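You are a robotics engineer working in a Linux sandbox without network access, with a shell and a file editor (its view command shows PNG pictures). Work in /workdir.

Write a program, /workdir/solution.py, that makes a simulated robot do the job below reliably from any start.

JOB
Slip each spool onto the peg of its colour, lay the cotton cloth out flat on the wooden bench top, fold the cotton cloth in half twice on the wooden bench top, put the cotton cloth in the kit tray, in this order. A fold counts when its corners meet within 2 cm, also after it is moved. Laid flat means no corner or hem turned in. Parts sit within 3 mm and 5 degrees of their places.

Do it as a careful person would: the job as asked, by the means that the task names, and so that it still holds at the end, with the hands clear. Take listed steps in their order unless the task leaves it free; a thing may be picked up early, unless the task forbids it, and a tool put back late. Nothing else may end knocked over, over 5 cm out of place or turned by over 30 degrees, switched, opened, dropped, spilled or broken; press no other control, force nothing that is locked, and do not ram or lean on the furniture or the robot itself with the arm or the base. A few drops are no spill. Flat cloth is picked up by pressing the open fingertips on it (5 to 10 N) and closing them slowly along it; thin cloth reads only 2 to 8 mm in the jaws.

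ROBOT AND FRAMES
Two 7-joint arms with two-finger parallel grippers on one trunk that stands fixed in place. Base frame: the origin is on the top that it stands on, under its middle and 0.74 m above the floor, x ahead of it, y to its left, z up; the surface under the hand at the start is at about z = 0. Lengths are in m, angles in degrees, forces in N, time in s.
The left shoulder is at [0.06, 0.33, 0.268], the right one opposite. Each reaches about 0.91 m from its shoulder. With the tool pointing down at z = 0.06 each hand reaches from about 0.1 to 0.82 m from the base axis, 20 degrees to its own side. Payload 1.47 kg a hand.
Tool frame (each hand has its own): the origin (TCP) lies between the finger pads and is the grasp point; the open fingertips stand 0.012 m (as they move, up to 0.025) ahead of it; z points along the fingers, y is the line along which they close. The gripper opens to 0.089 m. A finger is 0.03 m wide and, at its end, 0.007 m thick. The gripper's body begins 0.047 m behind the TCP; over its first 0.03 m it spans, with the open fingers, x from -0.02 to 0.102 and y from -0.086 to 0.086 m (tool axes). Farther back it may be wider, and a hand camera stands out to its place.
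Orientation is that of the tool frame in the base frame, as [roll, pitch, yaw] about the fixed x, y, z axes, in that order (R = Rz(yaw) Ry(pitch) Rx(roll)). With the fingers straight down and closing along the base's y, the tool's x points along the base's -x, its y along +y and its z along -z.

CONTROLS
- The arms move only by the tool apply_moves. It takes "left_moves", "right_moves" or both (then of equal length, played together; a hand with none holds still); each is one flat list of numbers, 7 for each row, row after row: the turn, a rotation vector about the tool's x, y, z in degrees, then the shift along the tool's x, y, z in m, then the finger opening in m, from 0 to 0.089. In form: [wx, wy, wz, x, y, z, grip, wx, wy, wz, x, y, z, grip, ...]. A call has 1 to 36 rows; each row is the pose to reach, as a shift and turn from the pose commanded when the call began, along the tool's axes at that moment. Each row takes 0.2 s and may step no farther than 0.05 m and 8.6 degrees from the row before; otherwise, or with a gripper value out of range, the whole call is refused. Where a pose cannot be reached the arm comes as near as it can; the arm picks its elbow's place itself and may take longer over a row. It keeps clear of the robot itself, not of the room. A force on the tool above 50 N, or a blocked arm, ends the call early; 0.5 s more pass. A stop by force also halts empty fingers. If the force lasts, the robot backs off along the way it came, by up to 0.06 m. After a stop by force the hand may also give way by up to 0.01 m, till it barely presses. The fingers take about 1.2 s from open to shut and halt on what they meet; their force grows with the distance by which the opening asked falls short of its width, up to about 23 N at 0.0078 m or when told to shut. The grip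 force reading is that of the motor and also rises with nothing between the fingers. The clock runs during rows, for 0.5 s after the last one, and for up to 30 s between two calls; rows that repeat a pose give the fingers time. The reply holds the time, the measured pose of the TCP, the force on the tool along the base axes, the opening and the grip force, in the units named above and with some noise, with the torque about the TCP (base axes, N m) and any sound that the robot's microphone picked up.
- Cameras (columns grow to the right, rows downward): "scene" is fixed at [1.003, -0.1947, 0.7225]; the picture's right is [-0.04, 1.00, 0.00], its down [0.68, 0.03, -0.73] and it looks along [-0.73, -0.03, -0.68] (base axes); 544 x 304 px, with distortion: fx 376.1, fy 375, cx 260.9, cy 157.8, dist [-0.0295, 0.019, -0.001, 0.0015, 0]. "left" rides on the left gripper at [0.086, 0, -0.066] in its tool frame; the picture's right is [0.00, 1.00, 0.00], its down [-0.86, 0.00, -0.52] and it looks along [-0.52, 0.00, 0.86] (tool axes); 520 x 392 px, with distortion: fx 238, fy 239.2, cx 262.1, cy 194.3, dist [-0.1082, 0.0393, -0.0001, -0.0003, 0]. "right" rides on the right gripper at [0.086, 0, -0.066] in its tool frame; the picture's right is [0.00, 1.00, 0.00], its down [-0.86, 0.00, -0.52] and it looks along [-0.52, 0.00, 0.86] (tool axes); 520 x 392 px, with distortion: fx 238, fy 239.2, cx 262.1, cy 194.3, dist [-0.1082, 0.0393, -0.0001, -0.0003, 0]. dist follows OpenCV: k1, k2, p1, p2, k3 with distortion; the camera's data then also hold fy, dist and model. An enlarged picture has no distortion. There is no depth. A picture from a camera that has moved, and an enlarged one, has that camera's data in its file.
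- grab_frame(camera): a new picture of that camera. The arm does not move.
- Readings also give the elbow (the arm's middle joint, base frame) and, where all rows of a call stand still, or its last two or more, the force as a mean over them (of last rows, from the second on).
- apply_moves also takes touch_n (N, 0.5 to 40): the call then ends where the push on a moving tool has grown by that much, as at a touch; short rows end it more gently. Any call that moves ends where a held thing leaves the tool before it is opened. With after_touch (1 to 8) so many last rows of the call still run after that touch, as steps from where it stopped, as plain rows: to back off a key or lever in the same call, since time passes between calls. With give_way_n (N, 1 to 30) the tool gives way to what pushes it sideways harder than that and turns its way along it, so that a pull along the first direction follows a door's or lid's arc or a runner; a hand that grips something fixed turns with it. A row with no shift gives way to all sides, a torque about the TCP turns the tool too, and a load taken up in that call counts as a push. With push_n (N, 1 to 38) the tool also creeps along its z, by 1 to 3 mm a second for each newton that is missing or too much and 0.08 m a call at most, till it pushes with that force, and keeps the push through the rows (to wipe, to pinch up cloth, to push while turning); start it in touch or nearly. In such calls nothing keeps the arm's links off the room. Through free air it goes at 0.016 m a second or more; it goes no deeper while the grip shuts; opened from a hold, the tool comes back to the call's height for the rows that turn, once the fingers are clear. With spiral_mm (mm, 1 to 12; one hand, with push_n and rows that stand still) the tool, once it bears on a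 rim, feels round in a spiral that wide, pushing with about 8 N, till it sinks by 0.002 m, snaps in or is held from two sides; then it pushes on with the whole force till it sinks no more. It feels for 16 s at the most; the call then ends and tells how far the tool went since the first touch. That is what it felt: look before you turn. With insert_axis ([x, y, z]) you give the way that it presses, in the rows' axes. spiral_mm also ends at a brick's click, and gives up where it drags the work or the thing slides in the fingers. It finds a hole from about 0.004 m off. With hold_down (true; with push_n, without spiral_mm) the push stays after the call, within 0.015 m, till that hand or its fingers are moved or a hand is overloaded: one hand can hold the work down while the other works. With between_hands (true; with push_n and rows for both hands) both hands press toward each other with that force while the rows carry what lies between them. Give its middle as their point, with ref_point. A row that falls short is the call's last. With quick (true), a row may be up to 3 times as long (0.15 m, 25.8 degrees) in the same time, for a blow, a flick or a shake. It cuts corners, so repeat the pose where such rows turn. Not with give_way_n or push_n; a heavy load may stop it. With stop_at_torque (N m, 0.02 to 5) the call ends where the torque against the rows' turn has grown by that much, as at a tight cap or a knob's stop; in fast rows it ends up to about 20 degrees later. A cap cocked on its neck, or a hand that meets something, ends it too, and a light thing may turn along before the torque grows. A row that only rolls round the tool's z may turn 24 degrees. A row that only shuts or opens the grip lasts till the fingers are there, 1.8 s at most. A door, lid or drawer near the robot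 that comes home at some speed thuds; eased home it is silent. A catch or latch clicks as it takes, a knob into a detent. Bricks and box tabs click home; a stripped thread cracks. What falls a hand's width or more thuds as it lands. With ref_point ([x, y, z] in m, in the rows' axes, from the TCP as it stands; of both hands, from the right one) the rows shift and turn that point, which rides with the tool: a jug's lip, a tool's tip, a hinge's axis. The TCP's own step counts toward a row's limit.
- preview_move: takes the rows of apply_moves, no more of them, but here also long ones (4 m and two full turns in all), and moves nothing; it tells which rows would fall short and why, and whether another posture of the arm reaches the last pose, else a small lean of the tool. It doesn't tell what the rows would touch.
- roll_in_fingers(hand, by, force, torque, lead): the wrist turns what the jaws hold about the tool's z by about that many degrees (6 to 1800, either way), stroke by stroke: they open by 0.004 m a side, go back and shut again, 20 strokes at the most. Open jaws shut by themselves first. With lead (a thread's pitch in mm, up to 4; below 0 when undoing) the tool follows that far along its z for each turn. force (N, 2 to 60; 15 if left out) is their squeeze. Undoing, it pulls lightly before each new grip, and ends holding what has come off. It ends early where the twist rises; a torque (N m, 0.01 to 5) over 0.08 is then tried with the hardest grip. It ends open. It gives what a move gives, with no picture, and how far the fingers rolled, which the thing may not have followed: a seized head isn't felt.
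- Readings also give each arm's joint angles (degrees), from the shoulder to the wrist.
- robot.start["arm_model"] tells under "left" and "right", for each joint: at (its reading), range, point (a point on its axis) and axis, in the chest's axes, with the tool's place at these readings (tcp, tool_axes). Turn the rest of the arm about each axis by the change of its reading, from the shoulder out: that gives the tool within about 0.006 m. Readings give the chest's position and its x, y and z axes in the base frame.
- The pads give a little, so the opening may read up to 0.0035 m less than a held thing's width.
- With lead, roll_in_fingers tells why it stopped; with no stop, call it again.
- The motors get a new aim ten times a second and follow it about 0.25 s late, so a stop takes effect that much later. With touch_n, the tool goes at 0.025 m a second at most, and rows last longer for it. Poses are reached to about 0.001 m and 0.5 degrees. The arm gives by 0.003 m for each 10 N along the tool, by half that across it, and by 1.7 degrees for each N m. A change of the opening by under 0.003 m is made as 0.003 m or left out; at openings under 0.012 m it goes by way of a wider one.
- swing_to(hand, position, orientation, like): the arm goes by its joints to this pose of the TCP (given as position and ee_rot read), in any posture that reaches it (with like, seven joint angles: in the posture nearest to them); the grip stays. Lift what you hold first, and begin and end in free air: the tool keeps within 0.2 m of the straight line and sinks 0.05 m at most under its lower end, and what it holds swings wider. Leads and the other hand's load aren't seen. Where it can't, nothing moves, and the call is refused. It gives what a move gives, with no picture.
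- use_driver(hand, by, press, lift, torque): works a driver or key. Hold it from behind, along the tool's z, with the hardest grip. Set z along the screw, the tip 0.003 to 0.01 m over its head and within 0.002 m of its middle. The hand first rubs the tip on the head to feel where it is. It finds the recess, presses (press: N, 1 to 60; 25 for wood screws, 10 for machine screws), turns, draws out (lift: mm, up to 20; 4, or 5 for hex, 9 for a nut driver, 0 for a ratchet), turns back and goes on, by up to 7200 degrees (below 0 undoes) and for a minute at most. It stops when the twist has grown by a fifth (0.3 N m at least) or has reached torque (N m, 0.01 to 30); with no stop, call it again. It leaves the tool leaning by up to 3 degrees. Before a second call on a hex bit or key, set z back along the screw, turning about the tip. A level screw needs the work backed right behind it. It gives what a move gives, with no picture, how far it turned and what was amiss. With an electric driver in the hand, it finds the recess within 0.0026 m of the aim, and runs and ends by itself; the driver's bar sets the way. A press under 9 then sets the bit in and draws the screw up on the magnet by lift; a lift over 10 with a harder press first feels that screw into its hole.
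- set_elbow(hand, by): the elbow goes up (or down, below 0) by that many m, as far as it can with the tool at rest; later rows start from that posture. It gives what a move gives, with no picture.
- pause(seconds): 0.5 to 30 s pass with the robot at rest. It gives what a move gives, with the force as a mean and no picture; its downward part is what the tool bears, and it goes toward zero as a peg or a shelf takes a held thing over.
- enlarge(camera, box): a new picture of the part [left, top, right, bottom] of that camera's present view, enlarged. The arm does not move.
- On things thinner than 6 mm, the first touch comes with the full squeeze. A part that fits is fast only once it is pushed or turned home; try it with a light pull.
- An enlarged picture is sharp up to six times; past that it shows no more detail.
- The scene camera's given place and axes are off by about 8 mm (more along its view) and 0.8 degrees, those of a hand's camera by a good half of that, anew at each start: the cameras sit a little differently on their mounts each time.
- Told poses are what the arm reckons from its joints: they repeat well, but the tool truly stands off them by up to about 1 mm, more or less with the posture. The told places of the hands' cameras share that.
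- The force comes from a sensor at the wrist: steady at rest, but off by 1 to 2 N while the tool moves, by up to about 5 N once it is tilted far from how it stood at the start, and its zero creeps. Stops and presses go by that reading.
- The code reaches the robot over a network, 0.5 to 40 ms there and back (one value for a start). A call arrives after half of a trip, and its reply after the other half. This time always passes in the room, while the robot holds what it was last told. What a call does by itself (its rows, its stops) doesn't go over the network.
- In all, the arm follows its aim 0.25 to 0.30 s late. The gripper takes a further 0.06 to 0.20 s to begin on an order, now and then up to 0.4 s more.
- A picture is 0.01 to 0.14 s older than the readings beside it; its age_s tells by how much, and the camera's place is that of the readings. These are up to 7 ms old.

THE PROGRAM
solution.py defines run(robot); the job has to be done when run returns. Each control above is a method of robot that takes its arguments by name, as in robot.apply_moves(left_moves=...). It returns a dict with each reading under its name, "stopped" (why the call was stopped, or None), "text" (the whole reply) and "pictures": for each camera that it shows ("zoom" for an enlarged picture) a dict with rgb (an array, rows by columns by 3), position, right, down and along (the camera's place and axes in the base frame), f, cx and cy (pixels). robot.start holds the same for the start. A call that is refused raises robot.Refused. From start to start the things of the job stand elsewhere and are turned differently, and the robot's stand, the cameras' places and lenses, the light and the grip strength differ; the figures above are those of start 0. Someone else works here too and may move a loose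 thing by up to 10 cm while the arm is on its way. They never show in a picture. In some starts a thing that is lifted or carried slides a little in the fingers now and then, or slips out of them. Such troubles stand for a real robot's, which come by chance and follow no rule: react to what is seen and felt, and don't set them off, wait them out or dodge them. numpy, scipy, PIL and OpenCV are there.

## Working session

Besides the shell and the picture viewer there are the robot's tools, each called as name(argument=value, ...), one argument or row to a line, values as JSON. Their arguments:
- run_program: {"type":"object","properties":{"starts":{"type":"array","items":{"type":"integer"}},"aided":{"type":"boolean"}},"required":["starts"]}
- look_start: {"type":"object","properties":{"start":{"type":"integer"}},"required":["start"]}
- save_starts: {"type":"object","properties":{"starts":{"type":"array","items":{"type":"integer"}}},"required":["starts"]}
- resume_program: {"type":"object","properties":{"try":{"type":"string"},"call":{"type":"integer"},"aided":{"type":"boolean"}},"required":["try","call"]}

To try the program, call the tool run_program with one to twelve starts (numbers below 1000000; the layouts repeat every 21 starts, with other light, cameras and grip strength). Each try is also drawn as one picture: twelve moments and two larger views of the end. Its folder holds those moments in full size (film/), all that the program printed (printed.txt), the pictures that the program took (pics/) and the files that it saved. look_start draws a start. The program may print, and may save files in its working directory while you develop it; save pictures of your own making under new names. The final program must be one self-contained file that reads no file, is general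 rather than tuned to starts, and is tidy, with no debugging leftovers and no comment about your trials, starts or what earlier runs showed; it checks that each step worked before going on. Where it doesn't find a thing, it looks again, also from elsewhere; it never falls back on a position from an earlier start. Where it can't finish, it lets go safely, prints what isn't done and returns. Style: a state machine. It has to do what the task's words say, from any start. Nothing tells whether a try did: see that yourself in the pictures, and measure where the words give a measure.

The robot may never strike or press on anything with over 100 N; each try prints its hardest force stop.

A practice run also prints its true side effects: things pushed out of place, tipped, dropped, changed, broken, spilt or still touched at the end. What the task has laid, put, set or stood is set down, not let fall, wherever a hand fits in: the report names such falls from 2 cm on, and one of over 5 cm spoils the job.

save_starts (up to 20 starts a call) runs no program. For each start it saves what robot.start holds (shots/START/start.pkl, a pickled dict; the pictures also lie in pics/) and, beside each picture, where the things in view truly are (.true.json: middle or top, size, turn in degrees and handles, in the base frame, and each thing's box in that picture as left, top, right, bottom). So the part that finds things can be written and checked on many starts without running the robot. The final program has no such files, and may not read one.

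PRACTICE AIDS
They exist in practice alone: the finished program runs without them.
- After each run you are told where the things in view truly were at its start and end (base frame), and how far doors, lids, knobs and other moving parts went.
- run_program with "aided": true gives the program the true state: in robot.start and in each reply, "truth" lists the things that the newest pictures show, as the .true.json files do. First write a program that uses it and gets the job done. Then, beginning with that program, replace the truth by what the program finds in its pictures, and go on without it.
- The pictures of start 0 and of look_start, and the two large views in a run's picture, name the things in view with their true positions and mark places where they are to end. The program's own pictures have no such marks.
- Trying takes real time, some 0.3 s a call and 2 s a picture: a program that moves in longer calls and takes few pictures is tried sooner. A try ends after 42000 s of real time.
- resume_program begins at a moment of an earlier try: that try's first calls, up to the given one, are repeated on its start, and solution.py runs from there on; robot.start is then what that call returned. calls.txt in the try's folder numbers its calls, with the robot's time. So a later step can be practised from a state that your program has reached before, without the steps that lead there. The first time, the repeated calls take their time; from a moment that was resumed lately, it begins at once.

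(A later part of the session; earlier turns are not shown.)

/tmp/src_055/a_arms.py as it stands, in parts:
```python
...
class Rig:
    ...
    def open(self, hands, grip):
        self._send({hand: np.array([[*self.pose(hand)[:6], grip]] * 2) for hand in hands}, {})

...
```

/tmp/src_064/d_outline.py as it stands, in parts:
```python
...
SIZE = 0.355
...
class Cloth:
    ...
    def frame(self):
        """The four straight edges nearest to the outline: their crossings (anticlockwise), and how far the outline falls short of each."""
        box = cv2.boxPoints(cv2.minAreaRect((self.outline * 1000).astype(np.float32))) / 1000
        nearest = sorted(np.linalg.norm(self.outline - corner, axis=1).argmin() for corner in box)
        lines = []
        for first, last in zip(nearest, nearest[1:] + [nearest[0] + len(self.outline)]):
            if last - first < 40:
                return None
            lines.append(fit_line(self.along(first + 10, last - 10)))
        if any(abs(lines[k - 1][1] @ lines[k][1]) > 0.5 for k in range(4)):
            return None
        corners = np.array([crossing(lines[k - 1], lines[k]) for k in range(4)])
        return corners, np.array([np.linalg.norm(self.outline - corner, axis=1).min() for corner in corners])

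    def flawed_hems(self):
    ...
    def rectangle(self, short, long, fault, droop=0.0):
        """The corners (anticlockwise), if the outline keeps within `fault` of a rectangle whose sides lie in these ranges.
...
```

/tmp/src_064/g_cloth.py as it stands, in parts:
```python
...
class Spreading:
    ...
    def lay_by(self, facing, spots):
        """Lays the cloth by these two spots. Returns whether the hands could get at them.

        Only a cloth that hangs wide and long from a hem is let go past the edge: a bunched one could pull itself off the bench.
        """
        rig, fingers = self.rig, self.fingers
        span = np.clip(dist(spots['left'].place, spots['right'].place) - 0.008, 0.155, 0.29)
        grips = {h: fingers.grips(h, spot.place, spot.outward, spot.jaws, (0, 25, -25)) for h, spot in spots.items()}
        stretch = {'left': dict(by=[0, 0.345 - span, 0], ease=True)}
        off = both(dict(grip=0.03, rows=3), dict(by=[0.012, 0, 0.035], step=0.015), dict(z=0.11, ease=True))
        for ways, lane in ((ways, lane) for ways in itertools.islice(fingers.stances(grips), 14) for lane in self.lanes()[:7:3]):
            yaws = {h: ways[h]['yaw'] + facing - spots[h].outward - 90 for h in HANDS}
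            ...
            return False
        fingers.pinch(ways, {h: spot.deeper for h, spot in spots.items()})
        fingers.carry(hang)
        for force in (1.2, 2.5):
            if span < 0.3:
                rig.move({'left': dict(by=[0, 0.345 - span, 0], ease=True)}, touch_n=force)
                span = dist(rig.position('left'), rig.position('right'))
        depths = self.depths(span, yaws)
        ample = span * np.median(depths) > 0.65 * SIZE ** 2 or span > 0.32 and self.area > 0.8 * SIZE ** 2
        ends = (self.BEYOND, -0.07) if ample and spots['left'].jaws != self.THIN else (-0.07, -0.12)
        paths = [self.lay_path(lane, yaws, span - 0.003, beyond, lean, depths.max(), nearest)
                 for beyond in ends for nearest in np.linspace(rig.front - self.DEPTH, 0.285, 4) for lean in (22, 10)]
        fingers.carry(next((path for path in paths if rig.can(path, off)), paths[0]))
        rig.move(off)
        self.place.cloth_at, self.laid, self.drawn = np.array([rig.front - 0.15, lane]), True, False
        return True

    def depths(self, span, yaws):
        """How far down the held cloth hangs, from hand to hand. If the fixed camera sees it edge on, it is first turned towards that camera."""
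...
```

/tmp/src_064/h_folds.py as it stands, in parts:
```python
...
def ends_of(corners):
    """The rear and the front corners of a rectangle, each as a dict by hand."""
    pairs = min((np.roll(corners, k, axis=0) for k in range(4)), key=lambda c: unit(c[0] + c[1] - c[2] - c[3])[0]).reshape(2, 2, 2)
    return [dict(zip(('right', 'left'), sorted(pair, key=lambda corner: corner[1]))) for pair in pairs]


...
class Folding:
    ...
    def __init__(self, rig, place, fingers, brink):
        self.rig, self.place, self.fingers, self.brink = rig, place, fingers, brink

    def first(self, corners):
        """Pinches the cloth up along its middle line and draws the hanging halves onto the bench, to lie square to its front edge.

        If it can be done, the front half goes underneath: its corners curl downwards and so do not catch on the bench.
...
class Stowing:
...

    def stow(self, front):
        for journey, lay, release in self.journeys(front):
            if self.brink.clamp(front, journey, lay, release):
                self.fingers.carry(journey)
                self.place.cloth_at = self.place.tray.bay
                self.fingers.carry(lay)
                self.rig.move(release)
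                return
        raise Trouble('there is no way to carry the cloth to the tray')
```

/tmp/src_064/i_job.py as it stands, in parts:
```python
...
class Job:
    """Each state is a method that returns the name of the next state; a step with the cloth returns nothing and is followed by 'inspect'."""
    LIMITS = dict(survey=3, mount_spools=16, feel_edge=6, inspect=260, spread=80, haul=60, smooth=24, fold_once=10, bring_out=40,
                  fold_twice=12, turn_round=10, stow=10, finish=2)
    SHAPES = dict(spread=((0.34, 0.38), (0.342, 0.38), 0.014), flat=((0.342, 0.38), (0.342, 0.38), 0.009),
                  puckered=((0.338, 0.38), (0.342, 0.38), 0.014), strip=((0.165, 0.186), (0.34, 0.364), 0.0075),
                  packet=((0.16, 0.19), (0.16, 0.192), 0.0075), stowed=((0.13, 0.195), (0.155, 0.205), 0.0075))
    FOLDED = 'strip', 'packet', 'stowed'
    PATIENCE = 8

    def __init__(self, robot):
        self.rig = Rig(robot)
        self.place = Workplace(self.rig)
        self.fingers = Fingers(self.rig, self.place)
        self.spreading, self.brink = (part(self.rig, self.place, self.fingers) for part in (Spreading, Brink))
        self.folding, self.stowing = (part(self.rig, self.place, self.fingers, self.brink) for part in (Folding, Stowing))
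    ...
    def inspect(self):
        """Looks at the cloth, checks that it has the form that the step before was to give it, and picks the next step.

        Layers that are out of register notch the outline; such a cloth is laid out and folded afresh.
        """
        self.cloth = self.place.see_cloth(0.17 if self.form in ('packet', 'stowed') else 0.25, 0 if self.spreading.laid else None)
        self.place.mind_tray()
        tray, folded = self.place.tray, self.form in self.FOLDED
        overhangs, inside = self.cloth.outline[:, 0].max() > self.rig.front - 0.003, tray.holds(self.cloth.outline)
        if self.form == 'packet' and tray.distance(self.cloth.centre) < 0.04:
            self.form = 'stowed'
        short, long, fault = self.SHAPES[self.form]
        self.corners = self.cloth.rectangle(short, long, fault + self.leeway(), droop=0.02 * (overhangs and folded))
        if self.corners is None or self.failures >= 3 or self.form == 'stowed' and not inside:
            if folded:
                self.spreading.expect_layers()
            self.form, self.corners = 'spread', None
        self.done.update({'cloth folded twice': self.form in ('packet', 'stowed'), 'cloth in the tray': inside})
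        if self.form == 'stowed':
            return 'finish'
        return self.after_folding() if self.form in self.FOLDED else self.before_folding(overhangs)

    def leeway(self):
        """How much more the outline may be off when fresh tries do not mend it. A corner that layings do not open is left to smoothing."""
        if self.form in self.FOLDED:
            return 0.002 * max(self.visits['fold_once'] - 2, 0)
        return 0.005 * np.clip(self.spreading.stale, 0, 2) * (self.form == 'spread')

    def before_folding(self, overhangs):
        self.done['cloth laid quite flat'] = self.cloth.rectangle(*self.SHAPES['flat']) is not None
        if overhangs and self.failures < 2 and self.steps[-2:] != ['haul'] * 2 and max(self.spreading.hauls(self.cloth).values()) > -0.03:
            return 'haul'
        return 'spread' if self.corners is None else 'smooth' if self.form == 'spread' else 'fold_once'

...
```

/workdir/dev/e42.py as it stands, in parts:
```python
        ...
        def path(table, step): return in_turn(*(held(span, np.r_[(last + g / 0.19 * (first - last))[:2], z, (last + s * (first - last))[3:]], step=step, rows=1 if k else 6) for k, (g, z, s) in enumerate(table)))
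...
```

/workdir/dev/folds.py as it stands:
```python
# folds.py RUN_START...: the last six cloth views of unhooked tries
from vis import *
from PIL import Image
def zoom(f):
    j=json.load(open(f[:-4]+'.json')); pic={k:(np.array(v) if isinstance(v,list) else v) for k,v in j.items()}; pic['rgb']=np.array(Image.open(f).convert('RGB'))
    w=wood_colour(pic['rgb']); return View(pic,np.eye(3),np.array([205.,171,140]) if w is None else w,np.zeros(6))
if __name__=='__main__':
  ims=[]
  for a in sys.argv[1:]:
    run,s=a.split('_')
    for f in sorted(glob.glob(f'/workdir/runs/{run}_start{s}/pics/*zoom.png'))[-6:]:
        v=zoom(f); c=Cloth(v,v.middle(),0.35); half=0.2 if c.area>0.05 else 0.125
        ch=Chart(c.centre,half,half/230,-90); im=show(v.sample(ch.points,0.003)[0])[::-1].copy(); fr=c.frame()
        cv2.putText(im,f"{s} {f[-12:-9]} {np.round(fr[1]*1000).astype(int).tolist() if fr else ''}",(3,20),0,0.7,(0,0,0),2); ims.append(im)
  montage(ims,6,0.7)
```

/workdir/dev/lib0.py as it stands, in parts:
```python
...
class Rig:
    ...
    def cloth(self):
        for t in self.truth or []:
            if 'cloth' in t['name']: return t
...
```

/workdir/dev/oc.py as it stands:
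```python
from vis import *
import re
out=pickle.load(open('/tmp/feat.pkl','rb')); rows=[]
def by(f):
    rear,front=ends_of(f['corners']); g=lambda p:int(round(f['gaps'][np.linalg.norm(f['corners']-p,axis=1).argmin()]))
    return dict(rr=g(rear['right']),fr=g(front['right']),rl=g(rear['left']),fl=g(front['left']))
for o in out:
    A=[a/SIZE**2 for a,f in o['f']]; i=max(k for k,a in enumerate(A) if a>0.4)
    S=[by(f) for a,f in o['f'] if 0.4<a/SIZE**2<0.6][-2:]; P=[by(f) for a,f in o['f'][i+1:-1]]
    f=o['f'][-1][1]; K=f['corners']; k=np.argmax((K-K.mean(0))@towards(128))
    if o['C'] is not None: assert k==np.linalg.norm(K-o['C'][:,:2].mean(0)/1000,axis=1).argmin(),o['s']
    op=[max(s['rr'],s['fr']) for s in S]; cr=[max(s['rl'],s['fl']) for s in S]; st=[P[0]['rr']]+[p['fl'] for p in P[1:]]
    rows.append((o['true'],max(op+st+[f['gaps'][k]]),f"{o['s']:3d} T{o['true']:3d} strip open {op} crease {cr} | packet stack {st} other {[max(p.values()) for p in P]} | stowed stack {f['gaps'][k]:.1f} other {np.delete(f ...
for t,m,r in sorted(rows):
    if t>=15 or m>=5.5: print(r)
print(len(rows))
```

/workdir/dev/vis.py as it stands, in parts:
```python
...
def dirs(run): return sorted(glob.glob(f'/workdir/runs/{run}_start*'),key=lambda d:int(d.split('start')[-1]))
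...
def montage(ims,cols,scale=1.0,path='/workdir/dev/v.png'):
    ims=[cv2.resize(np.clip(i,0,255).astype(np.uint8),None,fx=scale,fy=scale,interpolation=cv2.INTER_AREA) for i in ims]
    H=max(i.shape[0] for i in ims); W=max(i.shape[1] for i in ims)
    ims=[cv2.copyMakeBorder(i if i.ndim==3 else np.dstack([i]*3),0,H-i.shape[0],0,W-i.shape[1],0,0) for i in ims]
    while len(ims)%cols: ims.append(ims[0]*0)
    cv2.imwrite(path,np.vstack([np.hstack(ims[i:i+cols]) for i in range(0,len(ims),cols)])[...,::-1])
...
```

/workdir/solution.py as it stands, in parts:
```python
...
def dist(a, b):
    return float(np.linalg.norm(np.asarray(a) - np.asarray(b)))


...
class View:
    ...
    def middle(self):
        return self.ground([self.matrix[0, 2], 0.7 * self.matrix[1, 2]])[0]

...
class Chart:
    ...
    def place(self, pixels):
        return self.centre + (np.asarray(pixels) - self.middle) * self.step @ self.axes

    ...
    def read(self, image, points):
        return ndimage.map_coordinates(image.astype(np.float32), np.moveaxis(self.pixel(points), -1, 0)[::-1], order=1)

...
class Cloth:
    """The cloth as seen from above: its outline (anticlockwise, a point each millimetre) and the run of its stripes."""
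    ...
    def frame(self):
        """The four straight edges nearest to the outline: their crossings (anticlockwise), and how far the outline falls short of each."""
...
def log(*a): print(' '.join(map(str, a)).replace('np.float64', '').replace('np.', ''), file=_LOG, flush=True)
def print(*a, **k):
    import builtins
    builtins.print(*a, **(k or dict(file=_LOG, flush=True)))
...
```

```bash
cd /workdir/dev; sed -i "s/if o\['C'\] is not None: assert k==\(.*\),o\['s'\]/if o['C'] is not None: k=\1/" oc.py; python3 oc.py
```

```text
416 T -1 strip open [5, 6] crease [11, 12] | packet stack [1, 0, 4] other [2, 1, 4] | stowed stack 3.2 other 4
404 T -1 strip open [7, 5] crease [2, 2] | packet stack [1, 0, 1] other [2, 2, 4] | stowed stack 5.8 other 3
410 T -1 strip open [7, 6] crease [1, 3] | packet stack [3, 3, 3] other [3, 3, 3] | stowed stack 2.7 other 3
431 T  8 strip open [7, 6] crease [2, 3] | packet stack [1, 3, 5] other [3, 3, 5] | stowed stack 5.2 other 5
462 T 10 strip open [3, 4] crease [3, 3] | packet stack [2, 1, 3] other [3, 4, 6] | stowed stack 6.1 other 5
177 T 10 strip open [8, 7] crease [3, 4] | packet stack [2, 3, 0] other [2, 3, 3] | stowed stack 7.5 other 3
194 T 10 strip open [10, 8] crease [3, 3] | packet stack [6, 3, 9] other [6, 3, 9] | stowed stack 1.6 other 6
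183 T 13 strip open [7, 6] crease [14, 10] | packet stack [1, 1, 2] other [4, 4, 4] | stowed stack 0.6 other 4
193 T 13 strip open [5, 8] crease [0, 1] | packet stack [1, 1, 1] other [3, 3, 2] | stowed stack 1.4 other 8
168 T 14 strip open [6, 6] crease [3, 6] | packet stack [2, 2, 2] other [4, 4, 5] | stowed stack 3.5 other 3
141 T 14 strip open [7, 5] crease [2, 4] | packet stack [6, 5, 6] other [6, 5, 6] | stowed stack 2.8 other 3
426 T 15 strip open [8, 6] crease [9, 10] | packet stack [3, 2, 3] other [3, 2, 3] | stowed stack 1.7 other 2
191 T 16 strip open [4, 3] crease [6, 6] | packet stack [2, 1, 2] other [3, 4, 5] | stowed stack 1.8 other 4
428 T 16 strip open [4, 4] crease [3, 4] | packet stack [3, 3, 2] other [3, 3, 2] | stowed stack 4.5 other 3
158 T 16 strip open [4, 4] crease [3, 3] | packet stack [2, 3, 2] other [2, 3, 2] | stowed stack 5.9 other 6
134 T 16 strip open [4, 3] crease [3, 3] | packet stack [2, 7, 8] other [3, 7, 8] | stowed stack 5.5 other 10
189 T 17 strip open [5, 5] crease [2, 3] | packet stack [2, 3, 0] other [2, 3, 6] | stowed stack 3.2 other 6
152 T 17 strip open [6, 4] crease [2, 4] | packet stack [3, 3, 4] other [3, 3, 4] | stowed stack 1.3 other 3
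147 T 17 strip open [4, 4] crease [3, 3] | packet stack [6, 6, 7] other [6, 6, 7] | stowed stack 5.5 other 1
 63 T 19 strip open [2, 2] crease [5, 10] | packet stack [7, 5, 5] other [7, 7, 5] | stowed stack 9.4 other 2
423 T 21 strip open [5, 6] crease [8, 9] | packet stack [3, 3, 0] other [3, 3, 2] | stowed stack 0.5 other 9
101 T 23 strip open [1, 1] crease [2, 4] | packet stack [1, 0, 1] other [2, 2, 2] | stowed stack 8.1 other 2
424 T 24 strip open [19, 18] crease [4, 5] | packet stack [3, 2, 1] other [3, 3, 4] | stowed stack 6.3 other 6
441 T 26 strip open [5, 5] crease [2, 3] | packet stack [1, 8, 6] other [7, 8, 6] | stowed stack 8.4 other 2
171 T 28 strip open [5, 10] crease [2, 5] | packet stack [0, 0, 1] other [2, 2, 4] | stowed stack 0.9 other 3
198 T 31 strip open [11, 10] crease [14, 15] | packet stack [3, 3, 3] other [10, 12, 10] | stowed stack 11.7 other 13
78
```

```bash
cd /workdir; python3 - <<'E'
def edit(p,*pairs):
    s=open(p).read()
    for a,b in pairs:
        assert s.count(a)==1,(p,a); s=s.replace(a,b)
    open(p,'w').write(s)
edit('src/i_job.py',
("""(0.34, 0.364), 0.0075),
                  packet=((0.16, 0.19), (0.16, 0.192), 0.0075), stowed=((0.13, 0.195), (0.155, 0.205), 0.0075))
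""","""(0.34, 0.364), 0.02),
                  packet=((0.16, 0.19), (0.16, 0.192), 0.014), stowed=((0.13, 0.195), (0.155, 0.205), 0.02))
    NOTCH = 0.0075
"""),
("""        Layers that are out of register notch the outline; such a cloth is laid out and folded afresh.
""","""        A cloth that is folded badly is laid out and folded afresh.
"""),
("""        short, long, fault = self.SHAPES[self.form]
        self.corners = self.cloth.rectangle(short, long, fault + self.leeway(), droop=0.02 * (overhangs and folded))
        if self.corners is None or self.failures >= 3 or self.form == 'stowed' and not inside:
""","""        (short, long, fault), droop = self.SHAPES[self.form], 0.02 * (overhangs and folded)
        self.corners = self.cloth.rectangle(short, long, fault + self.leeway(), droop)
        if self.corners is None or self.failures >= 3 or folded and not self.in_register(droop) or self.form == 'stowed' and not inside:
"""),
("""    def before_folding(self, overhangs):""","""    def in_register(self, droop):
        \"\"\"Whether the cloth's own corners meet. If they do not, they notch the outline where they are stacked.\"\"\"
        rear, front = ends_of(self.corners)
        stacks = dict(strip=[rear['right'], front['right']], packet=[rear['right'], front['left']],
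                      stowed=[min(self.corners, key=lambda corner: dist(corner, self.stowing.stack))])
        return max(map(self.cloth.notch, stacks[self.form])) <= self.NOTCH + self.leeway() + droop / 4

    def before_folding(self, overhangs):"""))
edit('src/d_outline.py',
("""        return corners, np.array([np.linalg.norm(self.outline - corner, axis=1).min() for corner in corners])
""","""        return corners, np.array([self.notch(corner) for corner in corners])

    def notch(self, corner):
        return np.linalg.norm(self.outline - corner, axis=1).min()
"""))
edit('src/h_folds.py',
("""        self.rig, self.place, self.fingers, self.brink = rig, place, fingers, brink

    def workable(self, lane):
        \"\"\"Whether the cloth can be taken""","""        self.rig, self.place, self.fingers, self.brink = rig, place, fingers, brink
        self.stack = np.zeros(2)

    def workable(self, lane):
        \"\"\"Whether the cloth can be taken"""),
("""    def stow(self, front):
        for journey""","""    def stow(self, front):
        \"\"\"The left hand holds the stack of the cloth's four corners, and notes where it lays them.\"\"\"
        for journey"""),
("""                self.place.cloth_at = self.place.tray.bay
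""","""                self.place.cloth_at, self.stack = self.place.tray.bay, lay['left'][-1]['p'][:2]
"""))
edit('src/g_cloth.py',
("""        ample = span * np.median(depths) > 0.65 * SIZE ** 2 or span""","""        level = np.percentile(depths, 20) > 0.84 * depths.max()
        ample = level and span * np.median(depths) > 0.62 * SIZE ** 2 or span"""),
("Only a cloth that hangs wide and long from a hem","Only a cloth that hangs wide, long and level from a hem"))
E
dev/build.sh x /tmp/x.py; dev/dryall.sh 0 15; dev/build.sh final; rm -rf /tmp/src_065; cp -r src /tmp/src_065; python3 -m pyflakes solution.py 2>/dev/null; awk 'length>150' solution.py | wc -l; grep -n "def dist" -A2 solution.py; python3 - <<'E'
import pickle,glob
d=sorted(glob.glob('/workdir/dev/*/log.txt')+glob.glob('/tmp/*start0*/log.txt')+glob.glob('/tmp/*/*start0*/log.txt'),key=__import__('os').path.getmtime)
print(d[-1:]); 
if d: print(''.join([l for l in open(d[-1]) if l.startswith(('SEEN','STOW','HANG'))][-6:]))
E
```

```text
0 VMME.Sd.S.h.m.1.b.2.r.b.T.F sim 353.7 cpu 23 The job is done.
15 VMME.S.h.m.1.b.2.r.b.T.F sim 345.5 cpu 25 The job is done.
2
42:def dist(a, b):
43-    return float(np.linalg.norm(np.asarray(a) - np.asarray(b)))
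44-
--
809:    def distance(self, points):
810-        """How far these points are outside the tray."""
811-        local = np.abs((np.asarray(points) - self.centre) @ np.array([self.along, self.across]).T)
['/tmp/start0/log.txt']
SEEN inspect1 area 0.49 cut 0 ('corners', [[639, -373], [639, -197], [289, -197], [289, -373]], 'sides', [350, 176, 350, 176], 'gaps', [2, 1, 2, 1]) -> fold_twice
SEEN inspect2 area 0.247 cut 0 ('corners', [[467, -373], [467, -197], [291, -197], [290, -373]], 'sides', [177, 176, 176, 176], 'gaps', [1, 1, 1, 2]) -> turn_round
SEEN inspect2 area 0.247 cut 0 ('corners', [[631, -351], [592, -179], [420, -219], [460, -391]], 'sides', [176, 177, 176, 176], 'gaps', [2, 1, 1, 2]) -> bring_out
SEEN inspect2 area 0.237 cut 0 ('corners', [[640, -368], [640, -192], [472, -191], [470, -368]], 'sides', [170, 176, 169, 177], 'gaps', [1, 1, 1, 2]) -> stow
STOW ([445, 57], -14, [166.0, -11.0, -45.0])
SEEN inspect2 area 0.246 cut 0 ('corners', [[509, -50], [552, 121], [381, 163], [338, -8]], 'sides', [176, 176, 176, 176], 'gaps', [1, 1, 1, 1]) -> finish
```

run_program(
  starts=[532,533,534,535,536,537,538,539,540,541,542,543],
  aided=false,
)

```text
start 532: the program ran to its end; ended at 385 s after 202 calls; force stops 0; side effects: none; picture: runs/065_start532/film.png
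truly, at the start (base frame, m): twine spool middle [0.463, 0.205, 0.027], turned -132.0 degrees; twine spool middle [0.382, 0.264, 0.027], turned -132.0 degrees; twine spool middle [0.369, 0.114, 0.027], turned -132.0 degrees; twine spool middle [0.311, 0.2, 0.027], turned -132.0 degrees; cotton cloth middle [0.285, -0.361, 0.022], its own corners [[0.199, -0.453, 0.001], [0.303, -0.394, 0.001], [0.412, -0.392, 0.008], [0.206, -0.273, 0.001]], 29% lying open; kit tray top [0.38, 0.199, 0.006], turned 48.0 degrees; kit tray middle [0.356, 0.22, 0.025], turned 48.0 degrees
truly, at the end (base frame, m): twine spool middle [0.204, 0.237, 0.027], turned -148.0 degrees; twine spool middle [0.244, 0.282, 0.027], turned -135.0 degrees; twine spool middle [0.284, 0.326, 0.027], turned -103.0 degrees; twine spool middle [0.324, 0.371, 0.027], turned -96.0 degrees; cotton cloth middle [0.377, 0.201, 0.009], its own corners [[0.369, 0.323, 0.008], [0.368, 0.317, 0.008], [0.368, 0.317, 0.007], [0.372, 0.322, 0.008]], 27% lying open; wooden bench top top [0.218, 0.13, 0.0], turned 90.0 degrees; kit tray top [0.382, 0.198, 0.006], turned 48.0 degrees; kit tray middle [0.358, 0.219, 0.025], turned 48.0 degrees
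The job is done.

start 533: the program ran to its end; ended at 436 s after 224 calls; force stops 0; side effects: none; picture: runs/065_start533/film.png
truly, at the start (base frame, m): twine spool middle [0.391, 0.236, 0.027], turned 158.0 degrees; twine spool middle [0.418, 0.333, 0.027], turned 158.0 degrees; twine spool middle [0.274, 0.293, 0.027], turned 158.0 degrees; twine spool middle [0.334, 0.377, 0.027], turned 158.0 degrees; cotton cloth middle [0.264, -0.358, 0.026], its own corners [[0.221, -0.457, 0.001], [0.3, -0.385, 0.001], [0.396, -0.385, 0.001], [0.187, -0.276, 0.001]], 27% lying open; wooden bench top top [0.218, 0.18, 0.0], turned 90.0 degrees; kit tray top [0.357, 0.313, 0.006], turned -22.0 degrees; kit tray middle [0.368, 0.342, 0.025], turned -22.0 degrees
truly, at the end (base frame, m): twine spool middle [0.336, 0.501, 0.027], turned -155.0 degrees; twine spool middle [0.392, 0.477, 0.027], turned -176.0 degrees; twine spool middle [0.446, 0.453, 0.027], turned -177.0 degrees; twine spool middle [0.501, 0.43, 0.027], turned 160.0 degrees; cotton cloth middle [0.348, 0.319, 0.009], its own corners [[0.3, 0.425, 0.009], [0.304, 0.429, 0.007], [0.303, 0.428, 0.008], [0.304, 0.428, 0.009]], 26% lying open; wooden bench top top [0.218, 0.18, 0.0], turned 90.0 degrees; kit tray top [0.357, 0.32, 0.006], turned -23.0 degrees; kit tray middle [0.369, 0.349, 0.025], turned -23.0 degrees
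The job is done.

start 534: the program ran to its end; ended at 426 s after 216 calls; force stops 0; side effects: none; picture: runs/065_start534/film.png
truly, at the start (base frame, m): twine spool middle [0.312, 0.392, 0.027], turned 31.0 degrees; twine spool middle [0.373, 0.311, 0.027], turned 31.0 degrees; twine spool middle [0.428, 0.451, 0.027], turned 31.0 degrees; twine spool middle [0.459, 0.352, 0.027], turned 31.0 degrees; cotton cloth middle [0.263, -0.359, 0.02], its own corners [[0.218, -0.48, 0.011], [0.309, -0.404, 0.001], [0.345, -0.399, 0.018], [0.201, -0.288, 0.001]], 28% lying open; wooden bench top top [0.218, 0.18, 0.0], turned 90.0 degrees; kit tray top [0.394, 0.373, 0.006], turned -149.0 degrees; kit tray middle [0.41, 0.346, 0.025], turned -149.0 degrees
truly, at the end (base frame, m): twine spool middle [0.556, 0.277, 0.027], turned 10.0 degrees; twine spool middle [0.504, 0.248, 0.027], turned 23.0 degrees; twine spool middle [0.452, 0.218, 0.027], turned -4.0 degrees; twine spool middle [0.4, 0.189, 0.027], turned 4.0 degrees; cotton cloth middle [0.39, 0.37, 0.009], its own corners [[0.28, 0.404, 0.009], [0.276, 0.401, 0.01], [0.277, 0.401, 0.007], [0.276, 0.401, 0.009]], 26% lying open; wooden bench top top [0.218, 0.18, 0.0], turned 90.0 degrees; kit tray top [0.401, 0.372, 0.006], turned -151.0 degrees; kit tray middle [0.416, 0.344, 0.025], turned -151.0 degrees
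The job is done.

start 535: the program ran to its end; ended at 390 s after 204 calls; force stops 0; side effects: none; picture: runs/065_start535/film.png
truly, at the start (base frame, m): twine spool middle [0.357, 0.366, 0.027], turned -21.0 degrees; twine spool middle [0.331, 0.269, 0.027], turned -21.0 degrees; twine spool middle [0.475, 0.311, 0.027], turned -21.0 degrees; twine spool middle [0.416, 0.226, 0.027], turned -21.0 degrees; cotton cloth middle [0.227, -0.374, 0.025], its own corners [[0.157, -0.471, 0.001], [0.246, -0.443, 0.018], [0.344, -0.434, 0.002], [0.171, -0.297, 0.001]], 24% lying open; wooden bench top top [0.218, 0.13, 0.0], turned 90.0 degrees; kit tray top [0.392, 0.29, 0.006], turned 159.0 degrees; kit tray middle [0.381, 0.261, 0.025], turned 159.0 degrees
truly, at the end (base frame, m): twine spool middle [0.421, 0.107, 0.027], turned -58.0 degrees; twine spool middle [0.365, 0.129, 0.027], turned -42.0 degrees; twine spool middle [0.309, 0.15, 0.027], turned -53.0 degrees; twine spool middle [0.252, 0.171, 0.027], turned -43.0 degrees; cotton cloth middle [0.379, 0.288, 0.009], its own corners [[0.326, 0.395, 0.008], [0.32, 0.392, 0.008], [0.322, 0.39, 0.007], [0.325, 0.395, 0.008]], 26% lying open; wooden bench top top [0.218, 0.13, 0.0], turned 90.0 degrees; kit tray top [0.392, 0.288, 0.006], turned 159.0 degrees; kit tray middle [0.381, 0.259, 0.025], turned 159.0 degrees
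The job is done.

start 536: the program ran to its end; ended at 527 s after 270 calls; force stops 0; side effects: none; picture: runs/065_start536/film.png
truly, at the start (base frame, m): twine spool middle [0.465, 0.252, 0.027], turned 161.0 degrees; twine spool middle [0.489, 0.35, 0.027], turned 161.0 degrees; twine spool middle [0.346, 0.304, 0.027], turned 161.0 degrees; twine spool middle [0.402, 0.391, 0.027], turned 161.0 degrees; cotton cloth middle [0.314, -0.249, 0.024], its own corners [[0.254, -0.363, 0.001], [0.33, -0.295, 0.026], [0.389, -0.289, 0.011], [0.25, -0.18, 0.001]], 22% lying open; wooden bench top top [0.218, 0.23, 0.0], turned 90.0 degrees; kit tray top [0.428, 0.327, 0.006], turned -19.0 degrees; kit tray middle [0.438, 0.357, 0.025], turned -19.0 degrees
truly, at the end (base frame, m): twine spool middle [0.401, 0.517, 0.027], turned -168.0 degrees; twine spool middle [0.456, 0.496, 0.027], turned 178.0 degrees; twine spool middle [0.513, 0.475, 0.027], turned -179.0 degrees; twine spool middle [0.569, 0.453, 0.027], turned 162.0 degrees; cotton cloth middle [0.422, 0.346, 0.009], its own corners [[0.372, 0.449, 0.01], [0.373, 0.447, 0.016], [0.37, 0.447, 0.018], [0.373, 0.453, 0.007]], 26% lying open; wooden bench top top [0.218, 0.23, 0.0], turned 90.0 degrees; kit tray top [0.428, 0.337, 0.006], turned -21.0 degrees; kit tray middle [0.439, 0.367, 0.025], turned -21.0 degrees
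The job is done.

start 537: the program ran to its end; ended at 390 s after 216 calls; force stops 0; side effects: none; picture: runs/065_start537/film.png
truly, at the start (base frame, m): twine spool middle [0.453, 0.334, 0.027], turned -102.0 degrees; twine spool middle [0.353, 0.344, 0.027], turned -102.0 degrees; twine spool middle [0.417, 0.208, 0.027], turned -102.0 degrees; twine spool middle [0.324, 0.253, 0.027], turned -102.0 degrees; cotton cloth middle [0.312, -0.343, 0.026], its own corners [[0.224, -0.427, 0.013], [0.313, -0.405, 0.001], [0.407, -0.431, 0.004], [0.303, -0.241, 0.001]], 24% lying open; wooden bench top top [0.218, 0.18, 0.0], turned 90.0 degrees; kit tray top [0.384, 0.287, 0.006], turned 78.0 degrees; kit tray middle [0.353, 0.293, 0.025], turned 78.0 degrees
truly, at the end (base frame, m): twine spool middle [0.212, 0.23, 0.027], turned -136.0 degrees; twine spool middle [0.224, 0.289, 0.027], turned -119.0 degrees; twine spool middle [0.237, 0.348, 0.027], turned -77.0 degrees; twine spool middle [0.249, 0.407, 0.027], turned -63.0 degrees; cotton cloth middle [0.368, 0.287, 0.012], its own corners [[0.314, 0.389, 0.012], [0.31, 0.389, 0.011], [0.311, 0.388, 0.007], [0.317, 0.392, 0.012]], 25% lying open; wooden bench top top [0.218, 0.18, 0.0], turned 90.0 degrees; kit tray top [0.385, 0.286, 0.006], turned 78.0 degrees; kit tray middle [0.354, 0.293, 0.025], turned 78.0 degrees
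The job is done.

start 538: the program ran to its end; ended at 477 s after 248 calls; force stops 0; side effects: none; picture: runs/065_start538/film.png
truly, at the start (base frame, m): twine spool middle [0.283, 0.325, 0.027], turned 45.0 degrees; twine spool middle [0.361, 0.262, 0.027], turned 45.0 degrees; twine spool middle [0.382, 0.41, 0.027], turned 45.0 degrees; twine spool middle [0.435, 0.322, 0.027], turned 45.0 degrees; cotton cloth middle [0.273, -0.382, 0.024], its own corners [[0.189, -0.459, 0.008], [0.281, -0.423, 0.001], [0.37, -0.452, 0.028], [0.225, -0.333, 0.001]], 25% lying open; wooden bench top top [0.218, 0.18, 0.0], turned 90.0 degrees; kit tray top [0.367, 0.326, 0.006], turned -135.0 degrees; kit tray middle [0.389, 0.304, 0.025], turned -135.0 degrees
truly, at the end (base frame, m): twine spool middle [0.543, 0.276, 0.027], turned 39.0 degrees; twine spool middle [0.5, 0.234, 0.027], turned 46.0 degrees; twine spool middle [0.458, 0.192, 0.027], turned 12.0 degrees; twine spool middle [0.415, 0.149, 0.027], turned 18.0 degrees; cotton cloth middle [0.366, 0.332, 0.009], its own corners [[0.346, 0.45, 0.012], [0.351, 0.446, 0.007], [0.348, 0.446, 0.007], [0.344, 0.448, 0.008]], 26% lying open; wooden bench top top [0.218, 0.18, 0.0], turned 90.0 degrees; kit tray top [0.367, 0.325, 0.006], turned -135.0 degrees; kit tray middle [0.389, 0.303, 0.025], turned -135.0 degrees
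The job is done.

start 539: the program ran to its end; ended at 3270 s after 1663 calls; force stops 0; side effects: none; picture: runs/065_start539/film.png
truly, at the start (base frame, m): twine spool middle [0.331, 0.387, 0.027], turned 12.0 degrees; twine spool middle [0.361, 0.292, 0.027], turned 12.0 degrees; twine spool middle [0.46, 0.405, 0.027], turned 12.0 degrees; twine spool middle [0.456, 0.302, 0.027], turned 12.0 degrees; cotton cloth middle [0.286, -0.321, 0.022], its own corners [[0.246, -0.44, 0.001], [0.325, -0.354, 0.001], [0.424, -0.346, 0.023], [0.196, -0.218, 0.001]], 28% lying open; wooden bench top top [0.218, 0.13, 0.0], turned 90.0 degrees; kit tray top [0.401, 0.343, 0.006], turned -168.0 degrees; kit tray middle [0.408, 0.312, 0.025], turned -168.0 degrees
truly, at the end (base frame, m): twine spool middle [0.522, 0.202, 0.027], turned -14.0 degrees; twine spool middle [0.463, 0.189, 0.027], turned 0.0 degrees; twine spool middle [0.404, 0.176, 0.027], turned -22.0 degrees; twine spool middle [0.345, 0.164, 0.027], turned -14.0 degrees; cotton cloth middle [0.388, 0.337, 0.009], its own corners [[0.288, 0.39, 0.017], [0.288, 0.394, 0.019], [0.284, 0.395, 0.013], [0.288, 0.398, 0.007]], 26% lying open; wooden bench top top [0.218, 0.13, 0.0], turned 90.0 degrees; kit tray top [0.4, 0.338, 0.006], turned -168.0 degrees; kit tray middle [0.407, 0.307, 0.025], turned -168.0 degrees
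spread: no safe path
spread: the cloth slipped out of the fingers
spread: the arm fell short
spread: no safe path
spread: no safe path
The job is done.

start 540: the program ran to its end; ended at 380 s after 214 calls; force stops 0; side effects: none; picture: runs/065_start540/film.png
truly, at the start (base frame, m): twine spool middle [0.415, 0.229, 0.027], turned -158.0 degrees; twine spool middle [0.369, 0.318, 0.027], turned -158.0 degrees; twine spool middle [0.291, 0.19, 0.027], turned -158.0 degrees; twine spool middle [0.277, 0.292, 0.027], turned -158.0 degrees; cotton cloth middle [0.278, -0.383, 0.021], its own corners [[0.177, -0.444, 0.001], [0.288, -0.44, 0.003], [0.342, -0.483, 0.012], [0.278, -0.264, 0.001]], 23% lying open; kit tray top [0.338, 0.261, 0.006], turned 22.0 degrees; kit tray middle [0.326, 0.29, 0.025], turned 22.0 degrees
truly, at the end (base frame, m): twine spool middle [0.198, 0.378, 0.027], turned -124.0 degrees; twine spool middle [0.254, 0.399, 0.027], turned -137.0 degrees; twine spool middle [0.31, 0.421, 0.027], turned -108.0 degrees; twine spool middle [0.366, 0.442, 0.027], turned -128.0 degrees; cotton cloth middle [0.359, 0.27, 0.011], its own corners [[0.405, 0.366, 0.02], [0.412, 0.362, 0.016], [0.411, 0.361, 0.022], [0.41, 0.366, 0.018]], 23% lying open; wooden bench top top [0.168, 0.13, 0.0], turned 90.0 degrees; kit tray top [0.339, 0.262, 0.006], turned 21.0 degrees; kit tray middle [0.328, 0.292, 0.025], turned 21.0 degrees
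The job is done.

start 541: the program ran to its end; ended at 432 s after 221 calls; force stops 0; side effects: none; picture: runs/065_start541/film.png
truly, at the start (base frame, m): twine spool middle [0.522, 0.371, 0.027], turned -109.0 degrees; twine spool middle [0.424, 0.394, 0.027], turned -109.0 degrees; twine spool middle [0.469, 0.251, 0.027], turned -109.0 degrees; twine spool middle [0.383, 0.308, 0.027], turned -109.0 degrees; cotton cloth middle [0.28, -0.369, 0.024], its own corners [[0.223, -0.485, 0.004], [0.303, -0.405, 0.005], [0.37, -0.405, 0.027], [0.203, -0.293, 0.001]], 26% lying open; wooden bench top top [0.218, 0.18, 0.0], turned 90.0 degrees; kit tray top [0.447, 0.333, 0.006], turned 71.0 degrees; kit tray middle [0.417, 0.344, 0.025], turned 71.0 degrees
truly, at the end (base frame, m): twine spool middle [0.269, 0.303, 0.027], turned -122.0 degrees; twine spool middle [0.288, 0.36, 0.027], turned -113.0 degrees; twine spool middle [0.309, 0.416, 0.027], turned -81.0 degrees; twine spool middle [0.328, 0.473, 0.027], turned -78.0 degrees; cotton cloth middle [0.439, 0.338, 0.009], its own corners [[0.39, 0.449, 0.009], [0.39, 0.444, 0.007], [0.384, 0.444, 0.007], [0.394, 0.447, 0.008]], 26% lying open; wooden bench top top [0.218, 0.18, 0.0], turned 90.0 degrees; kit tray top [0.448, 0.335, 0.006], turned 70.0 degrees; kit tray middle [0.418, 0.345, 0.025], turned 70.0 degrees
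The job is done.

start 542: the program ran to its end; ended at 1718 s after 868 calls; force stops 0; side effects: none; picture: runs/065_start542/film.png
truly, at the start (base frame, m): twine spool middle [0.265, 0.216, 0.027], turned 93.0 degrees; twine spool middle [0.364, 0.23, 0.027], turned 93.0 degrees; twine spool middle [0.269, 0.346, 0.027], turned 93.0 degrees; twine spool middle [0.37, 0.326, 0.027], turned 93.0 degrees; cotton cloth middle [0.297, -0.401, 0.023], its own corners [[0.195, -0.486, 0.018], [0.284, -0.458, 0.036], [0.349, -0.481, 0.003], [0.255, -0.304, 0.001]], 23% lying open; wooden bench top top [0.218, 0.13, 0.0], turned 90.0 degrees; kit tray top [0.321, 0.279, 0.006], turned -88.0 degrees; kit tray middle [0.352, 0.28, 0.025], turned -88.0 degrees
truly, at the end (base frame, m): twine spool middle [0.476, 0.374, 0.027], turned 128.0 degrees; twine spool middle [0.479, 0.316, 0.027], turned 108.0 degrees; twine spool middle [0.481, 0.255, 0.027], turned 71.0 degrees; twine spool middle [0.484, 0.195, 0.027], turned 84.0 degrees; cotton cloth middle [0.318, 0.283, 0.009], its own corners [[0.23, 0.362, 0.009], [0.237, 0.363, 0.007], [0.225, 0.359, 0.01], [0.226, 0.36, 0.009]], 26% lying open; wooden bench top top [0.218, 0.13, 0.0], turned 90.0 degrees; kit tray top [0.322, 0.278, 0.006], turned -87.0 degrees; kit tray middle [0.353, 0.28, 0.025], turned -87.0 degrees
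The job is done.

start 543: the program ran to its end; ended at 375 s after 200 calls; force stops 0; side effects: none; picture: runs/065_start543/film.png
truly, at the start (base frame, m): twine spool middle [0.365, 0.255, 0.027], turned 91.0 degrees; twine spool middle [0.465, 0.266, 0.027], turned 91.0 degrees; twine spool middle [0.373, 0.385, 0.027], turned 91.0 degrees; twine spool middle [0.473, 0.361, 0.027], turned 91.0 degrees; cotton cloth middle [0.3, -0.35, 0.021], its own corners [[0.192, -0.432, 0.012], [0.308, -0.413, 0.025], [0.425, -0.452, 0.001], [0.263, -0.254, 0.001]], 30% lying open; kit tray top [0.423, 0.315, 0.006], turned -89.0 degrees; kit tray middle [0.454, 0.316, 0.025], turned -89.0 degrees
truly, at the end (base frame, m): twine spool middle [0.581, 0.409, 0.027], turned 113.0 degrees; twine spool middle [0.582, 0.349, 0.027], turned 102.0 degrees; twine spool middle [0.583, 0.288, 0.027], turned 75.0 degrees; twine spool middle [0.583, 0.229, 0.027], turned 75.0 degrees; cotton cloth middle [0.405, 0.316, 0.012], its own corners [[0.336, 0.401, 0.025], [0.338, 0.4, 0.023], [0.344, 0.4, 0.023], [0.332, 0.398, 0.023]], 24% lying open; wooden bench top top [0.218, 0.18, 0.0], turned 90.0 degrees; kit tray top [0.424, 0.316, 0.006], turned -89.0 degrees; kit tray middle [0.455, 0.317, 0.025], turned -89.0 degrees
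The job is done.
```

```bash
cd /workdir; python3 - <<'E'
import numpy as np
C={532:[[0.369,0.323,0.008],[0.368,0.317,0.008],[0.368,0.317,0.007],[0.372,0.322,0.008]],
533:[[0.3,0.425,0.009],[0.304,0.429,0.007],[0.303,0.428,0.008],[0.304,0.428,0.009]],
534:[[0.28,0.404,0.009],[0.276,0.401,0.01],[0.277,0.401,0.007],[0.276,0.401,0.009]],
535:[[0.326,0.395,0.008],[0.32,0.392,0.008],[0.322,0.39,0.007],[0.325,0.395,0.008]],
536:[[0.372,0.449,0.01],[0.373,0.447,0.016],[0.37,0.447,0.018],[0.373,0.453,0.007]],
537:[[0.314,0.389,0.012],[0.31,0.389,0.011],[0.311,0.388,0.007],[0.317,0.392,0.012]],
538:[[0.346,0.45,0.012],[0.351,0.446,0.007],[0.348,0.446,0.007],[0.344,0.448,0.008]],
539:[[0.288,0.39,0.017],[0.288,0.394,0.019],[0.284,0.395,0.013],[0.288,0.398,0.007]],
540:[[0.405,0.366,0.02],[0.412,0.362,0.016],[0.411,0.361,0.022],[0.41,0.366,0.018]],
541:[[0.39,0.449,0.009],[0.39,0.444,0.007],[0.384,0.444,0.007],[0.394,0.447,0.008]],
542:[[0.23,0.362,0.009],[0.237,0.363,0.007],[0.225,0.359,0.01],[0.226,0.36,0.009]],
543:[[0.336,0.401,0.025],[0.338,0.4,0.023],[0.344,0.4,0.023],[0.332,0.398,0.023]]}
for s,c in C.items():
    c=np.array(c); print(s,round(1000*max(np.linalg.norm(a-b) for a in c for b in c),1))
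E
cmp solution.py runs/065_start539/solution.py && echo same; cat src/*.py | cmp - solution.py && echo final; cd dev; cat > ends.py <<'E'
from vis import *
from folds import zoom
ims=[]
for d in dirs('065'):
    zs=sorted(glob.glob(d+'/pics/*zoom.png'),key=lambda f:int(f.split('/')[-1].split('_')[0]))
    v=zoom(zs[-1]); im=np.ascontiguousarray(v.picture['rgb']).copy(); cv2.putText(im,d[-3:],(5,28),0,1,(0,0,0),2); ims.append(im)
    if d[-3:] in('539','542'):
        out=[]
        for f in zs[13:]:
            try:
                v=zoom(f); c=Cloth(v,v.middle(),0.35); fr=c.frame(); out.append(f"{f.split('/')[-1].split('_')[0]}:{c.area/SIZE**2:.2f}/{int(fr[1].max()*1000) if fr else '-'}")
            except Exception as e: out.append('x')
        print(d[-3:],' '.join(out))
montage(ims,4,0.85)
E
python3 ends.py
```

```text
532 6.5
533 6.0
534 5.1
535 6.7
536 12.9
537 8.8
538 8.1
539 12.8
540 9.0
541 10.5
542 13.0
543 12.2
same
final
539 154:0.99/2 168:0.50/2 178:0.49/3 196:0.24/2 223:0.20/32 233:0.25/- 253:0.61/13 268:0.70/41 287:0.74/12 302:0.98/11 325:0.98/4 342:0.49/6 351:0.48/6 368:0.24/1 394:0.18/25 406:0.23/- 434:0.24/35 454:0.52/- 469:0.62/9 488:0.63/14 507:0.82/27 525:0.73/7 539:0.98/7 561:0.99/3 574:0.49/8 583:0.48/9 600:0.24/1 624:0.20/7 643:0.31/- 662:0.40/- 675:0.43/- 695:0.66/11 714:0.68/14 733:0.77/19 748:0.98/17 775:0.98/12 793:0.77/4 807:0.99/15 825:0.73/14 840:0.93/14 858:0.75/7 872:0.94/14 890:0.74/15 905:0.93/15 923:0.72/10 937:0.89/16 955:0.68/17 969:0.93/26 988:0.77/16 1002:0.96/27 1020:0.73/14 1034:0.89/26 1048:0.75/22 1063:0.96/29 1081:0.70/14 1095:0.91/27 1109:0.79/16 1123:0.98/26 1141:0.70/11 1156:0.89/23 1174:0.89/18 1188:0.75/22 1202:0.97/20 1226:0.98/7 1238:0.49/13 1248:0.49/14 1264:0.24/2 1288:0.17/- 1307:0.55/- 1326:0.59/20 1345:0.62/15 1363:0.64/15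 1382:0.70/41 1400:0.72/20 1419:0.48/- 1437:0.43/- 1456:0.50/- 1474:0.72/20 1492:0.67/21 1507:0.97/16 1521:0.77/10 1536:0.94/15 1550:0.78/13 1564:0.98/17 1584:0.99/9 1602:0.78/10 1617:0.99/10 1641:0.99/5 1653:0.49/6 1662:0.49/5 1678:0.24/3 1690:0.25/3 1699:0.24/3 1715:0.25/2
542 153:0.69/24 175:0.65/45 201:0.53/42 222:0.64/12 237:0.96/11 263:0.97/7 281:0.48/11 290:0.48/11 308:0.24/4 320:0.24/5 329:0.24/6 348:0.30/32 351:0.27/40 370:0.30/- 389:0.37/- 413:0.76/10 432:0.58/10 447:0.87/9 465:0.67/10 481:0.87/7 499:0.67/14 513:0.97/14 534:0.97/14 553:0.72/6 567:0.89/5 582:0.64/3 597:0.82/4 617:0.67/1 632:0.85/2 651:0.81/18 674:0.44/- 693:0.81/16 711:0.74/33 726:0.95/31 744:0.69/9 759:0.88/8 773:0.71/32 788:0.90/28 806:0.69/4 821:0.97/8 847:0.98/6 863:0.49/4 872:0.49/3 889:0.24/3 900:0.24/3 909:0.24/1 925:0.26/4
```

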